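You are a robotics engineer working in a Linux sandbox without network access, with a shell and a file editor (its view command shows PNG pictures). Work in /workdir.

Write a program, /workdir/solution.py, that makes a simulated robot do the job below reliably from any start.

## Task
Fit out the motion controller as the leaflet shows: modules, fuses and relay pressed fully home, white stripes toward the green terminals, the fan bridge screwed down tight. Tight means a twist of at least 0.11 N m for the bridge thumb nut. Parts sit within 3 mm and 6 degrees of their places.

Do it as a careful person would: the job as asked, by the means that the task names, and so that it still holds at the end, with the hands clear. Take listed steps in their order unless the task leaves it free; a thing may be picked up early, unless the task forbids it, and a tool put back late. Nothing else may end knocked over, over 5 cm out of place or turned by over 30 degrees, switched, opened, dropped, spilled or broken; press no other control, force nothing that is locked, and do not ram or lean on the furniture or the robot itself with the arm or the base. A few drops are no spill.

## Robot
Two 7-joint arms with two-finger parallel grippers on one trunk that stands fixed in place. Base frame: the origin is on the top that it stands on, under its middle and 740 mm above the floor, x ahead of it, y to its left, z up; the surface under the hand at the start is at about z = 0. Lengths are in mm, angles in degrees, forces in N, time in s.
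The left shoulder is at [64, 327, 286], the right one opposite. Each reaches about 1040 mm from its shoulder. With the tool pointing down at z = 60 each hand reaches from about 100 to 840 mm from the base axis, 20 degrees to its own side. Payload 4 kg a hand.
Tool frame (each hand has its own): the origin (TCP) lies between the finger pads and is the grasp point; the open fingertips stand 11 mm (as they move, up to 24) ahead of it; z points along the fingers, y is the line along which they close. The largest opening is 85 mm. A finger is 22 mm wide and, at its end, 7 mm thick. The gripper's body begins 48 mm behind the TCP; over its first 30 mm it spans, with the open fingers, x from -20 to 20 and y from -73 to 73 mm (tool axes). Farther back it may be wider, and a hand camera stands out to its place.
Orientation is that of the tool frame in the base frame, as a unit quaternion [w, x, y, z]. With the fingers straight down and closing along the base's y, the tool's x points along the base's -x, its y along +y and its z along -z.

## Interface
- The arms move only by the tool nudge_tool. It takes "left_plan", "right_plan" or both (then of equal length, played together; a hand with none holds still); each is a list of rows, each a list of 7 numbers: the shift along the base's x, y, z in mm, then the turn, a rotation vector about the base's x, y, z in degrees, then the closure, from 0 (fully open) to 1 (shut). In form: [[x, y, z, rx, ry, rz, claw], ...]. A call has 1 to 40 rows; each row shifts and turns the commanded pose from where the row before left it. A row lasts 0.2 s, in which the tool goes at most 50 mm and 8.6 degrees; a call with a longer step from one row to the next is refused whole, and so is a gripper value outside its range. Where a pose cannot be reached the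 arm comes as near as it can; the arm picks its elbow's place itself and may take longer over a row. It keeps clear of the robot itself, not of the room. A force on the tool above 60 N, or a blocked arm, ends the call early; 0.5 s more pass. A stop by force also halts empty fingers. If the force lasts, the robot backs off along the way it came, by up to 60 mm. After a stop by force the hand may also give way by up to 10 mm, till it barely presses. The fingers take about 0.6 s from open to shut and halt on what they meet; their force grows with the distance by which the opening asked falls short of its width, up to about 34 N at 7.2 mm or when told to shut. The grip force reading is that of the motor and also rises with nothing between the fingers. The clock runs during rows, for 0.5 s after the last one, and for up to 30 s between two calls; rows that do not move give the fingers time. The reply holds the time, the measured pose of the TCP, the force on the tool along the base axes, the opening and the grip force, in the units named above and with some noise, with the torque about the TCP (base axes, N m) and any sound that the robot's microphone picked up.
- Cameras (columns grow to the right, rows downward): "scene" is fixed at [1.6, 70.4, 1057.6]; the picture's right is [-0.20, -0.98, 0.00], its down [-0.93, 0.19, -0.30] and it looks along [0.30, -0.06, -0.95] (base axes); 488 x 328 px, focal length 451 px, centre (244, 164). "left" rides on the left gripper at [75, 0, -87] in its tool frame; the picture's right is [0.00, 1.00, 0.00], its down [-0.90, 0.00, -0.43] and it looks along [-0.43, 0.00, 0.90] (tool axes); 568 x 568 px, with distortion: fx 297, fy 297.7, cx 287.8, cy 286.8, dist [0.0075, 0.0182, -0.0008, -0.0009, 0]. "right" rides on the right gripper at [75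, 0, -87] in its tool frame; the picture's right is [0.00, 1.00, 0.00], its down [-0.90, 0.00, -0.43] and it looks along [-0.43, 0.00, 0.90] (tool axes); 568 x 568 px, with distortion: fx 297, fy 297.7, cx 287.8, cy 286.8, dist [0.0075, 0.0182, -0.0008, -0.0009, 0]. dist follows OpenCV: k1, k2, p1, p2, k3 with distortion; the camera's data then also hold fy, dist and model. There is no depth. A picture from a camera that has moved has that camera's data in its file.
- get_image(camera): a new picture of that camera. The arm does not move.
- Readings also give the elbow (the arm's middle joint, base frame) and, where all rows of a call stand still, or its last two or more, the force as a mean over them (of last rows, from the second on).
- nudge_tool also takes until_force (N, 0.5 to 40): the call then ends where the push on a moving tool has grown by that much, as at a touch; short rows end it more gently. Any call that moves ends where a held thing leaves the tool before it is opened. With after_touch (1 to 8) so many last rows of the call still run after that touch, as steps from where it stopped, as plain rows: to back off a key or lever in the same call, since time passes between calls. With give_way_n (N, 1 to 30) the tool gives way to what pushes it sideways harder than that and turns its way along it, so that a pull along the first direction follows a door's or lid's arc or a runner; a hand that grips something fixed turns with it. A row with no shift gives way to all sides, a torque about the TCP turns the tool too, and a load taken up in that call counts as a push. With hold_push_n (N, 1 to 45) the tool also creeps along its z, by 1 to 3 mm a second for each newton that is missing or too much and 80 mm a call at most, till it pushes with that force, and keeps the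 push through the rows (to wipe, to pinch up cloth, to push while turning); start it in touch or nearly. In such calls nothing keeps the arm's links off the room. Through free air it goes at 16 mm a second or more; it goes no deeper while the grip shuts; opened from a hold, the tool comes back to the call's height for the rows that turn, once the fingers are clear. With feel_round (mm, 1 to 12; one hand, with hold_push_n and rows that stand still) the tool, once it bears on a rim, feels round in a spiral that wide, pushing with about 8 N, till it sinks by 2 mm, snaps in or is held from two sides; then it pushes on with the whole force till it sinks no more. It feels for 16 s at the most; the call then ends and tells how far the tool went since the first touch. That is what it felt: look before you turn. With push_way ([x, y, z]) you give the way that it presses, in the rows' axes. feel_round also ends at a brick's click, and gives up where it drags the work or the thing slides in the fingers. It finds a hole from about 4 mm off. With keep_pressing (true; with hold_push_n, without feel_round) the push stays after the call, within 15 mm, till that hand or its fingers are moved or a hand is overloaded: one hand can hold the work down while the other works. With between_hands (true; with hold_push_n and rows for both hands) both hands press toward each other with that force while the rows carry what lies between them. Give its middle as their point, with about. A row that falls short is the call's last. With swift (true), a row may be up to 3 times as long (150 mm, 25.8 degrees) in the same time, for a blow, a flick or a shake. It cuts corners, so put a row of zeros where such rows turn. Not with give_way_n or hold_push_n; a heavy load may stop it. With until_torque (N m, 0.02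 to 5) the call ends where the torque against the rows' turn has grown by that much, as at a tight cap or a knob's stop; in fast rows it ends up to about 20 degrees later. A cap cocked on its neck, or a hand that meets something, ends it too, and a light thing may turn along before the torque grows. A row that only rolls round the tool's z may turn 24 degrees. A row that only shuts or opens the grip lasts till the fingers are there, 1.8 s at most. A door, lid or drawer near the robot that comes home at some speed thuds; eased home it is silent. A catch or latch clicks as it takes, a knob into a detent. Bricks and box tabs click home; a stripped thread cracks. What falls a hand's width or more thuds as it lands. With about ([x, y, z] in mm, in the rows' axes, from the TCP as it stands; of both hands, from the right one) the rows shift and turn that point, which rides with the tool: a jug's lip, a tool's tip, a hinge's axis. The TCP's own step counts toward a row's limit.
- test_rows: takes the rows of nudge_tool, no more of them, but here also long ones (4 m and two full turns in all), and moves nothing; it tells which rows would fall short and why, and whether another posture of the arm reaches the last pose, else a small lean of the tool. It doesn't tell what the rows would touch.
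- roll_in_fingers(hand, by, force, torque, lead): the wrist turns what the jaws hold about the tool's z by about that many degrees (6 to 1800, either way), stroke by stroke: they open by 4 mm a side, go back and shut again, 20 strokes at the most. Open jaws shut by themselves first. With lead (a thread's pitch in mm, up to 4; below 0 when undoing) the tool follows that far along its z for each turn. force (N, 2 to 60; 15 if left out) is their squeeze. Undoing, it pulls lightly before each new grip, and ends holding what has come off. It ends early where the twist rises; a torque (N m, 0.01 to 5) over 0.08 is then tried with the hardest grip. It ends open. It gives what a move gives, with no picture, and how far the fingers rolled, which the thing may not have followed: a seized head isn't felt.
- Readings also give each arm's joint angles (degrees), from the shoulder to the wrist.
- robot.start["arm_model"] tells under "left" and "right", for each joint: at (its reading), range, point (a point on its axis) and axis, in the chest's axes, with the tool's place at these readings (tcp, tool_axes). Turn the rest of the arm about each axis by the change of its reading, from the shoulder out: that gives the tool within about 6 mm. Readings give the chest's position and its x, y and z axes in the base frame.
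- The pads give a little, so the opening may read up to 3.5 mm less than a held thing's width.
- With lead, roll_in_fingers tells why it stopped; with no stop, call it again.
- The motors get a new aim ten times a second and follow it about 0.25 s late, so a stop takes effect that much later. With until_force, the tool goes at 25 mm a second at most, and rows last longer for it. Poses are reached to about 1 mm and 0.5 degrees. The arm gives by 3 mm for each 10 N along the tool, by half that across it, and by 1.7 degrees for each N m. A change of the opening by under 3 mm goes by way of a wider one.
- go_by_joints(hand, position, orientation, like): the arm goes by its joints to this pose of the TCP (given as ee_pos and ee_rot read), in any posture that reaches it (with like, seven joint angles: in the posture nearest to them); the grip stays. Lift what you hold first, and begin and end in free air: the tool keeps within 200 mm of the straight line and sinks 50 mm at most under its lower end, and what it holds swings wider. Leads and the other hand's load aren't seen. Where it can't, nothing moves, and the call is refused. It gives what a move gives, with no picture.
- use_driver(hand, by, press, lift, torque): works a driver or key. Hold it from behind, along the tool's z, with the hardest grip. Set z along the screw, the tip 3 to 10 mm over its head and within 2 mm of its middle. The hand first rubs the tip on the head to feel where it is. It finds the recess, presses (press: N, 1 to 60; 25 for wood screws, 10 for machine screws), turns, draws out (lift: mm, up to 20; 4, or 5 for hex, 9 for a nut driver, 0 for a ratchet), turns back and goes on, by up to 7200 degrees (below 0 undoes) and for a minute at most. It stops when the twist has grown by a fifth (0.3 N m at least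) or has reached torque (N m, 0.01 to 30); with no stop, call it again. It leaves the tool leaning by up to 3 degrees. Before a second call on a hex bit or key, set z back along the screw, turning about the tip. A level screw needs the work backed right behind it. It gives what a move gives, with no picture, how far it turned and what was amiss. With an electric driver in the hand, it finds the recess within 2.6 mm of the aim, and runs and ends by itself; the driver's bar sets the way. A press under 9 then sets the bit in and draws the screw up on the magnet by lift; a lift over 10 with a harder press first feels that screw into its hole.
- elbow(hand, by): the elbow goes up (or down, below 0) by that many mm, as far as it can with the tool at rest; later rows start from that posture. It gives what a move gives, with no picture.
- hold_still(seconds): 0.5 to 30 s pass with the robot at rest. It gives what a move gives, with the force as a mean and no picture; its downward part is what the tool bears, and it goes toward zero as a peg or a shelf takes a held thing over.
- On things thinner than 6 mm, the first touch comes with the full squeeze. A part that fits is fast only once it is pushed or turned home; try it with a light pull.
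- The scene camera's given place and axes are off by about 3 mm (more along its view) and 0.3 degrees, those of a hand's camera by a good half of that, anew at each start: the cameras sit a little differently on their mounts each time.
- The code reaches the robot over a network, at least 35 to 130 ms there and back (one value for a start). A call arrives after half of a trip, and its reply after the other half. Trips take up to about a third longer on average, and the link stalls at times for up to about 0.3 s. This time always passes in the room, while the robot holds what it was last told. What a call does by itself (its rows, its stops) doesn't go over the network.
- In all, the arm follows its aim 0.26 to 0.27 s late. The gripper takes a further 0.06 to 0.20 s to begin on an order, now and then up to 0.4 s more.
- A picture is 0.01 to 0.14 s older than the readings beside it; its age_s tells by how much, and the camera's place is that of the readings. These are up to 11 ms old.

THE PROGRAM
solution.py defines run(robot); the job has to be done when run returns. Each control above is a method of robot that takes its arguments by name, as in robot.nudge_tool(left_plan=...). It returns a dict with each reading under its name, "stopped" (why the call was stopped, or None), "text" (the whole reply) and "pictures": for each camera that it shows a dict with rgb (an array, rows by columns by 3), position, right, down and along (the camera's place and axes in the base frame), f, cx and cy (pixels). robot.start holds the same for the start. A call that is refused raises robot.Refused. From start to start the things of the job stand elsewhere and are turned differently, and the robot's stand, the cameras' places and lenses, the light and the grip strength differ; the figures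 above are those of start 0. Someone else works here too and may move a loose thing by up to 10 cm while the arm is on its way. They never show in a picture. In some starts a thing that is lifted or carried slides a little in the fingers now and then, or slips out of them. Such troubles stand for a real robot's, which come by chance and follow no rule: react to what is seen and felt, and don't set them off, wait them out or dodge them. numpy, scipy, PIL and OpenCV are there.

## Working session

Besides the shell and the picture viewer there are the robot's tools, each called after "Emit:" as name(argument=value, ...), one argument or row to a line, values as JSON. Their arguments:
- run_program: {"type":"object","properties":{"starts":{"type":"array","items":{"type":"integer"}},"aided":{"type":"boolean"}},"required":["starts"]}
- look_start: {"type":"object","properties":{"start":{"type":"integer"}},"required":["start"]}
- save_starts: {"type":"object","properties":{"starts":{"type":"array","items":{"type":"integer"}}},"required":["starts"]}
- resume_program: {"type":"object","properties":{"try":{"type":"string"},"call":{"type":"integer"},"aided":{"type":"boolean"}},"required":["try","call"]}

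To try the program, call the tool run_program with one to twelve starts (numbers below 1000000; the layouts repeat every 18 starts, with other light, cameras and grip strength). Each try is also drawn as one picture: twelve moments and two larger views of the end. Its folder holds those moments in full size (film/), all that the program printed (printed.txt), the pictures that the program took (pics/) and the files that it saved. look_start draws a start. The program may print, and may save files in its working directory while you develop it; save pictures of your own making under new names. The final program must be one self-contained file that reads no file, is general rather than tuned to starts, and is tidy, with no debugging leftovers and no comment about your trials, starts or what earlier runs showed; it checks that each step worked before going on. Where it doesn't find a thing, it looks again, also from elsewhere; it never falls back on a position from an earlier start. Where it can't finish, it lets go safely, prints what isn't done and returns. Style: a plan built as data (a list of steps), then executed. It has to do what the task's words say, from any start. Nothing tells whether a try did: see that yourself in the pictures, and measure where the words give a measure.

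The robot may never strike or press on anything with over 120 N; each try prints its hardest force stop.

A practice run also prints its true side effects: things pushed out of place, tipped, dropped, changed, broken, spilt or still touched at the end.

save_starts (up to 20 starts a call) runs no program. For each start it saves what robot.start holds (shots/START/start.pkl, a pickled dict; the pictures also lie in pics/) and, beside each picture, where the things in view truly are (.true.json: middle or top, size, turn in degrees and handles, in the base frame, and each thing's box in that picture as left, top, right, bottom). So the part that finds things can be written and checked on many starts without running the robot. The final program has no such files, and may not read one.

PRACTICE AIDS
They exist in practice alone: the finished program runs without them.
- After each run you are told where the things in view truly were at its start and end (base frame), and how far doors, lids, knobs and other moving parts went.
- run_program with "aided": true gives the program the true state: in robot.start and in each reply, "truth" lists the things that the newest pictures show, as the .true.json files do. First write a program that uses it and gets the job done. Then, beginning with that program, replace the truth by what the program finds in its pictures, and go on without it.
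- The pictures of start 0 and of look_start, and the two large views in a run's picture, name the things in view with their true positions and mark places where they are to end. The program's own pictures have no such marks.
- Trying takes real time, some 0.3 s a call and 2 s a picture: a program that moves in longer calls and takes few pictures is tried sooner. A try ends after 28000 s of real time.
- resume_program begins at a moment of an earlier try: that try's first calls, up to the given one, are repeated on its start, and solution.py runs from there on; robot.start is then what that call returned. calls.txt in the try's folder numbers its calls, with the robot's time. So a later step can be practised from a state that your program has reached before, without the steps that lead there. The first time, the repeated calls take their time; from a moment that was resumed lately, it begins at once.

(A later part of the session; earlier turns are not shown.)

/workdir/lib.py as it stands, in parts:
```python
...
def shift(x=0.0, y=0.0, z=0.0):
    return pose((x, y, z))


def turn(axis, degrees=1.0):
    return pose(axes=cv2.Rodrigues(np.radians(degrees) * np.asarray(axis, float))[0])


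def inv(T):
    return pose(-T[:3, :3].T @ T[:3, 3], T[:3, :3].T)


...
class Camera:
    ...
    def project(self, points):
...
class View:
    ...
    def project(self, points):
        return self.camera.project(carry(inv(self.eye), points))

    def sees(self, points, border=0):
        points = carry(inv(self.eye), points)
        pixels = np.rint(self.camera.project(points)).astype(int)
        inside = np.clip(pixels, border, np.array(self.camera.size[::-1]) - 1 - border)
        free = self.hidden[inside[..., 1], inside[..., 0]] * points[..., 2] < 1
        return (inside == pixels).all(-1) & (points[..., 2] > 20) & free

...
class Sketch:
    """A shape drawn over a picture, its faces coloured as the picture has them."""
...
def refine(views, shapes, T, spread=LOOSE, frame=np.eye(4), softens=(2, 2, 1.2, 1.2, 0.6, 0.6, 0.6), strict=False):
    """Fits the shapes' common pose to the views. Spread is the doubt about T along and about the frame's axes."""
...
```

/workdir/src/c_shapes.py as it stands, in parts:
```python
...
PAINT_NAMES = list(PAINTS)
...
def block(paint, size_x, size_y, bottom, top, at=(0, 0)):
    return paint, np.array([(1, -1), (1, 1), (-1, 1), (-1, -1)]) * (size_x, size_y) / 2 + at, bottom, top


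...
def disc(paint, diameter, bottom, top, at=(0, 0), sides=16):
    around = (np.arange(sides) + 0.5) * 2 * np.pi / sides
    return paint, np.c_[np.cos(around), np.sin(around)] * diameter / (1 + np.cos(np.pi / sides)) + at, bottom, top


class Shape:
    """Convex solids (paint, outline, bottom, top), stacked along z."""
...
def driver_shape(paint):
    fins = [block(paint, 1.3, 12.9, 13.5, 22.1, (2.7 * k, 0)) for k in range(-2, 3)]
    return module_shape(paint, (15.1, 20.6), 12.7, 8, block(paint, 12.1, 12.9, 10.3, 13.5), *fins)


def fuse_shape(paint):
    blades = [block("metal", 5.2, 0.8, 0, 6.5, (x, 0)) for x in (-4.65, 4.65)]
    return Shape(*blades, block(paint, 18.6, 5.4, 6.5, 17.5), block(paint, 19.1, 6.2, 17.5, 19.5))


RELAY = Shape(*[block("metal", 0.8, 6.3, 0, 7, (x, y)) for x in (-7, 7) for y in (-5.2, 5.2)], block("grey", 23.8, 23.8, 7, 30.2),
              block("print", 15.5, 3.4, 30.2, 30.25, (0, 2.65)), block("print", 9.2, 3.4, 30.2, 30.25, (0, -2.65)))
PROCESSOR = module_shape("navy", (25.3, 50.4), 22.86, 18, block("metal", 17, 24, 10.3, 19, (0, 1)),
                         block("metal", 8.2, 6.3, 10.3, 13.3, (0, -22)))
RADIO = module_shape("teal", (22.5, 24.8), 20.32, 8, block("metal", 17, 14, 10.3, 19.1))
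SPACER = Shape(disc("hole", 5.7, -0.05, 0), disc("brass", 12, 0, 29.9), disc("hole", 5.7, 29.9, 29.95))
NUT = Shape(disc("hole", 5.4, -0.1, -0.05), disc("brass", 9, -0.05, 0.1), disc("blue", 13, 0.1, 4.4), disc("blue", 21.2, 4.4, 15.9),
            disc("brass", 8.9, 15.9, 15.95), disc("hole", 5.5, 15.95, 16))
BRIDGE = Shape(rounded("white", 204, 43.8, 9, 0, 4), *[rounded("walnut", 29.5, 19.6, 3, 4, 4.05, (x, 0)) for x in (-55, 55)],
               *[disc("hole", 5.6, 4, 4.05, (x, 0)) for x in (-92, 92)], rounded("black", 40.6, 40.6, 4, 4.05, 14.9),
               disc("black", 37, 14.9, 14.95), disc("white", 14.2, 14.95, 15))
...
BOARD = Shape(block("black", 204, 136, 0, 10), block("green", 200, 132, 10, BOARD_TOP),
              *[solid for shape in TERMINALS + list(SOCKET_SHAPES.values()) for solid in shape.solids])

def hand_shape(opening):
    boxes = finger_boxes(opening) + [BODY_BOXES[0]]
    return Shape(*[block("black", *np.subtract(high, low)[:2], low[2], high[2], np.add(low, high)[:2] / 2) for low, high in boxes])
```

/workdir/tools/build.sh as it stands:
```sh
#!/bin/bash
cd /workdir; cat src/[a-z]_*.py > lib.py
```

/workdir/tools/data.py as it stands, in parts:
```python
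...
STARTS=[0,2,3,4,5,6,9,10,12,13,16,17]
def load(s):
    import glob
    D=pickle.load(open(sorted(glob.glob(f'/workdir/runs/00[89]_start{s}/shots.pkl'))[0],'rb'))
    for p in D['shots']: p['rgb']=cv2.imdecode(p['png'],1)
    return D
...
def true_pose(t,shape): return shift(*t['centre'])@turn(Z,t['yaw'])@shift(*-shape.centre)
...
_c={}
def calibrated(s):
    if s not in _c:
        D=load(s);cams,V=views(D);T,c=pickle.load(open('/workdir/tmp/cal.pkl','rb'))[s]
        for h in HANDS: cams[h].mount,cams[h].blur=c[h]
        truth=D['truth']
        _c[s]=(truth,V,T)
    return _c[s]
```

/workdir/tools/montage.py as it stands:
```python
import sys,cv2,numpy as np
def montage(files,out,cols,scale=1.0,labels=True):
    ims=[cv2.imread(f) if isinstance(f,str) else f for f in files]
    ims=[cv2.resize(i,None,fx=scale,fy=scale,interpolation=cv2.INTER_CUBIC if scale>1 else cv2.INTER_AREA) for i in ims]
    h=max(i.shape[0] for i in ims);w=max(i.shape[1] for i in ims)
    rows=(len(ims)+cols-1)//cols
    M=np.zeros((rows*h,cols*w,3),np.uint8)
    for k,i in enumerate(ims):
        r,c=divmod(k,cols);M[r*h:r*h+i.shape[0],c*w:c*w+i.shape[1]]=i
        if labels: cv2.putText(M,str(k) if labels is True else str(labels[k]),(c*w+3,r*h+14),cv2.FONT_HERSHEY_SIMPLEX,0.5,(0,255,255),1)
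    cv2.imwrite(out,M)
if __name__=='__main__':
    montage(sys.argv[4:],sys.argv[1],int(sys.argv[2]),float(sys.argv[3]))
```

View /workdir/tmp/m.png

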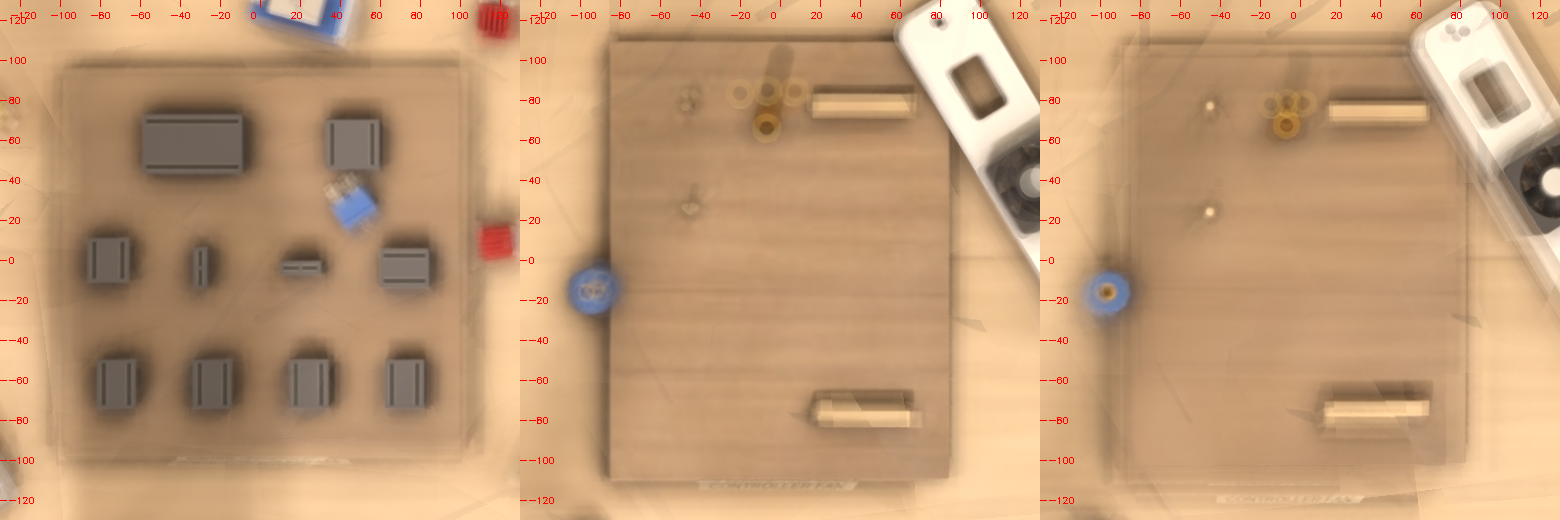

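```bash
cd /workdir && python3 - <<'E'
p='src/c_shapes.py';s=open(p).read()
s=s.replace('''

def hand_shape''','''HOLDERS = (((-34, 58), 48.7, 28.6), ((47, 58), 25.8, 23.5), ((-76, 0), 20, 21), ((-30, -3), 6, 19.5), ((21, -3.5), 19.5, 6),
           ((73, -4), 23.9, 18.6), *[((x, -62), 18.6, 23.9) for x in (-72, -24, 25, 73)])
MODULE_TRAY = Shape(block("walnut", 200, 190, 0, 8), *[block("black", *size, 8, 16.5, at) for at, *size in HOLDERS])
FAN_TRAY = Shape(block("walnut", 170, 220, 0, 8), *[block("wood", 50, 8, 8, 20, (39, y)) for y in (-74, 74)],
                 *[disc("wood", 4, 8, 20, (-45, y), 8) for y in (24, 77)])


def hand_shape''')
open(p,'w').write(s)
E
tools/build.sh
cat > tmp/t10.py <<'E'
import sys,time,glob,json;sys.path.insert(0,'tools')
from data import *
import data
SH={'red driver module':driver_shape('red'),'purple driver module':driver_shape('purple'),'relay':RELAY,'processor module':PROCESSOR,'radio module':RADIO,'brass spacer':SPACER,'bridge thumb nut':NUT,'fan bridge':BRIDGE,'blue fuse':fuse_shape('blue'),'yellow fuse':fuse_shape('yellow')}
TR={0:((338,290,-90),(348,-175,-90)),4:((338,-10,-90),(332,-476,-90)),5:((288,240,-90),(286,-245,-73)),6:((338,90,-90),(348,-375,-90)),9:((338,90,-90),(348,-375,-90)),12:((338,140,-90),(356,-350,-91)),13:((338,290,-90),(319,-219,-83))}
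px={};rng=np.random.default_rng(0)
def add(key,v,sh,P,rename={}):
    s=Sketch(v,sh,P,0.01)
    if not s.window: return
    for p in np.unique(s.paints):
        m=(s.cover[...,s.paints==p].sum(2)>.75)&(s.free>0);c=s.image[m]
        if len(c): px.setdefault(rename.get(PAINT_NAMES[p],PAINT_NAMES[p])+key,[]).append(c[rng.integers(len(c),size=min(len(c),150))])
for s in STARTS[int(sys.argv[1])::2]:
    truth,V,T=calibrated(s)
    for t in truth:
        if t['name'] in SH:
            vs=[v for v in V if v.tag==t['name']+'|%d,%d'%tuple(t['centre'][:2])];sh=SH[t['name']]
            if not vs: continue
            if t['tilt']==0 or (t['name']=='fan bridge'):
                P=refine(vs,[sh],true_pose(t,sh),softens=(4,4,3,2,2,1,1,.6))
                for v in vs+[v for v in V if v.tag=='survey' and v.sees(P[:3,3],10)]: add('',v,sh,P)
            elif 'fuse' in t['name'] and t['tilt']==87:
                c=np.array(t['centre'])+(0,0,3)
                for v in vs+[v for v in V if v.tag=='survey' and v.sees(c,10)]:
                    u=v.project(c).round().astype(int);px.setdefault(t['name'],[]).append((v.rgb[u[1]-1:u[1]+2,u[0]-1:u[0]+2]*v.camera.gain).reshape(-1,3))
    for v in V:
        if v.tag in('survey','board'): add(' board',v,BOARD,T)
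    if s in TR:
        for (x,y,a),sh in zip(TR[s],(MODULE_TRAY,FAN_TRAY)):
            P=shift(x,y)@turn(Z,a)
            for v in V[::2]: add(' tray',v,sh,P)
        P=shift(*TR[s][0][:2])@turn(Z,-90);near=[v for v in V if v.sees(P[:3,3],60)][:6]
        print(s,np.array([(inv(P)@refine(near,[Shape(o)],P,(2,2,.01,.01,.01,.01),softens=(1,1,.6)))[:2,3] for o in MODULE_TRAY.solids[1:]]).round(1).tolist())
    for v in V[::2]:
        Q=np.c_[rng.uniform(100,480,300),T[1,3]+rng.uniform(-420,480,300),np.zeros(300)];Q=Q[v.sees(Q,3)&((Q[:,0]<190)|(Q[:,0]>470))]
        u=v.project(Q).round().astype(int);px.setdefault('table',[]).append(v.rgb[u[:,1],u[:,0]]*v.camera.gain)
    data._c.clear()
pickle.dump({k:np.vstack(c) for k,c in px.items()},open(f'tmp/px{sys.argv[1]}.pkl','wb'))
E
export OMP_NUM_THREADS=1; (python3 tmp/t10.py 0 > tmp/a.txt 2>&1 & python3 tmp/t10.py 1 > tmp/b.txt 2>&1; wait); cat tmp/a.txt tmp/b.txt
cat > tmp/t11.py <<'E'
import sys;sys.path.insert(0,'tools')
from data import *
A,B=[pickle.load(open(f'tmp/px{k}.pkl','rb')) for k in(0,1)]
ims=[]
for k in A:
    c=np.vstack([A[k],B.get(k,np.zeros((0,3)))]);L=np.log(c+.02);f=np.c_[(L[:,0]-L[:,2])/2,(L[:,0]+L[:,2])/2-L[:,1],np.log(c.mean(1)+.02)]
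    q=np.percentile(f,(5,50,95),axis=0);print(f'{k:14}',len(c),np.median(c,0),'warm',q[:,0],'mag',q[:,1],'bright',q[:,2])
    im=np.full((200,400,3),255,np.uint8)
    for (a,b,l),col in list(zip(f,c))[::max(1,len(c)//3000)]:
        cc=np.clip(col[::-1]*255,0,220).tolist();cv2.circle(im,(int(100+a*70),int(100-b*70)),0,cc);cv2.circle(im,(int(300+a*70),int(10-l*70)),0,cc)
    for x in(100,300): cv2.line(im,(x,0),(x,200),(200,200,200))
    cv2.line(im,(0,100),(200,100),(200,200,200));cv2.line(im,(0,0),(0,200),(0,0,0));cv2.line(im,(0,0),(400,0),(0,0,0));cv2.putText(im,k,(5,15),0,.5,(0,0,0));ims.append(im)
montage(ims,'tmp/m.png',4,1,False)
E
python3 tmp/t11.py
```

```text
0 [[1.0, -0.6], [-0.3, 0.1], [0.8, -0.2], [1.1, -0.4], [-0.3, 0.0], [-0.4, 0.1], [0.9, 0.5], [0.8, 0.5], [-0.5, 0.4], [-0.4, 0.4]]
5 [[-0.7, 0.1], [-0.2, -0.5], [0.6, -0.3], [-0.4, -0.4], [-0.7, 0.1], [-0.6, 0.3], [0.2, 0.7], [-0.4, 0.6], [-0.9, 0.2], [-0.6, 0.1]]
9 [[1.3, 1.3], [-0.1, -0.5], [0.6, -0.0], [0.4, -0.9], [-0.4, -0.1], [0.3, 0.3], [0.3, 0.7], [0.1, 0.3], [-0.4, 0.0], [-0.1, 0.0]]
12 [[0.1, 0.2], [-0.3, -0.3], [0.4, 0.2], [-0.5, -0.1], [-0.1, -0.3], [-0.5, -0.1], [0.3, 0.2], [-0.2, 0.2], [-0.9, 0.3], [-1.7, -0.2]]
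4 [[-0.6, -0.4], [-0.0, -0.8], [0.4, 0.1], [-0.4, -0.9], [-0.6, -0.9], [-1.1, -0.9], [0.3, 0.3], [-0.3, 0.1], [-0.7, 0.3], [-1.2, -0.0]]
6 [[0.6, 0.8], [-0.3, -0.3], [0.1, 0.2], [0.7, -0.5], [-0.4, 0.0], [-0.7, 0.5], [0.3, 0.4], [0.7, 0.6], [-0.4, 0.7], [-0.6, 0.6]]
13 [[0.6, -0.3], [-0.3, -0.2], [0.8, 0.0], [0.5, -0.1], [-0.2, -0.2], [-0.6, 0.4], [0.5, 0.4], [0.3, -0.2], [-0.5, 0.1], [-0.4, 0.3]]
brass          32144 [0.5  0.35 0.16] warm [0.22 0.56 0.75] mag [-0.28 -0.18 -0.02] bright [-1.57 -1.02 -0.63]
hole           15625 [0.23 0.14 0.04] warm [0.14 0.62 1.24] mag [-0.65 -0.17  0.02] bright [-2.98 -1.84 -1.04]
white          43032 [0.64 0.57 0.5 ] warm [0.06 0.11 0.19] mag [-0.03 -0.    0.06] bright [-1.29 -0.53 -0.24]
black          13888 [0.16 0.13 0.11] warm [0.07 0.15 0.32] mag [-0.05 -0.    0.12] bright [-2.67 -1.89 -1.28]
walnut         11400 [0.26 0.19 0.13] warm [0.16 0.3  0.37] mag [-0.08 -0.03  0.01] bright [-2.26 -1.54 -0.74]
red            25723 [0.42 0.11 0.08] warm [0.46 0.72 1.04] mag [0.19 0.51 0.75] bright [-1.96 -1.5  -1.08]
metal          24469 [0.63 0.56 0.48] warm [-0.06  0.13  0.18] mag [-0.1  -0.02  0.08] bright [-1.47 -0.55 -0.22]
purple         35785 [0.23 0.12 0.24] warm [-0.11 -0.03  0.12] mag [0.27 0.61 0.92] bright [-2.02 -1.52 -1.07]
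blue fuse      891 [0.21 0.3  0.49] warm [-0.44 -0.39 -0.28] mag [0.06 0.08 0.12] bright [-1.25 -1.04 -0.86]
yellow fuse    675 [0.81 0.64 0.22] warm [0.52 0.63 0.67] mag [-0.44 -0.39 -0.31] bright [-0.73 -0.55 -0.45]
grey           7500 [0.51 0.46 0.4 ] warm [0.09 0.12 0.25] mag [-0.03 -0.    0.01] bright [-1.48 -0.74 -0.55]
print          4765 [0.46 0.41 0.36] warm [0.09 0.11 0.16] mag [-0.03 -0.    0.01] bright [-1.31 -0.84 -0.6 ]
navy           12232 [0.18 0.22 0.33] warm [-0.44 -0.28  0.06] mag [0.04 0.11 0.15] bright [-1.97 -1.32 -0.83]
teal           10020 [0.17 0.27 0.24] warm [-0.32 -0.11  0.11] mag [-0.41 -0.25 -0.09] bright [-2.02 -1.4  -0.96]
blue           20837 [0.24 0.29 0.41] warm [-0.35 -0.24  0.09] mag [0.05 0.08 0.12] bright [-1.77 -1.08 -0.81]
black board    30203 [0.2  0.18 0.15] warm [0.07 0.12 0.26] mag [-0.19 -0.01  0.02] bright [-2.27 -1.61 -1.17]
green board    30150 [0.19 0.29 0.18] warm [-0.01  0.02  0.11] mag [-0.51 -0.42 -0.09] bright [-2.04 -1.43 -1.05]
white board    21509 [0.55 0.59 0.45] warm [0.07 0.1  0.13] mag [-0.32 -0.16 -0.05] bright [-0.79 -0.6  -0.38]
lime board     27734 [0.3  0.48 0.27] warm [-0.03  0.04  0.12] mag [-0.72 -0.52 -0.35] bright [-2.01 -0.99 -0.77]
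black tray     15737 [0.24 0.2  0.18] warm [0.08 0.12 0.24] mag [-0.03  0.01  0.04] bright [-2.42 -1.48 -1.19]
walnut tray    31527 [0.43 0.31 0.21] warm [0.16 0.33 0.38] mag [-0.05 -0.03  0.01] bright [-1.93 -1.08 -0.85]
wood tray      6557 [0.51 0.38 0.25] warm [0.13 0.34 0.44] mag [-0.09 -0.06 -0.01] bright [-1.99 -0.92 -0.47]
table          4019 [0.69 0.54 0.39] warm [0.12 0.28 0.34] mag [-0.07 -0.05 -0.02] bright [-1.14 -0.58 -0.42]
```

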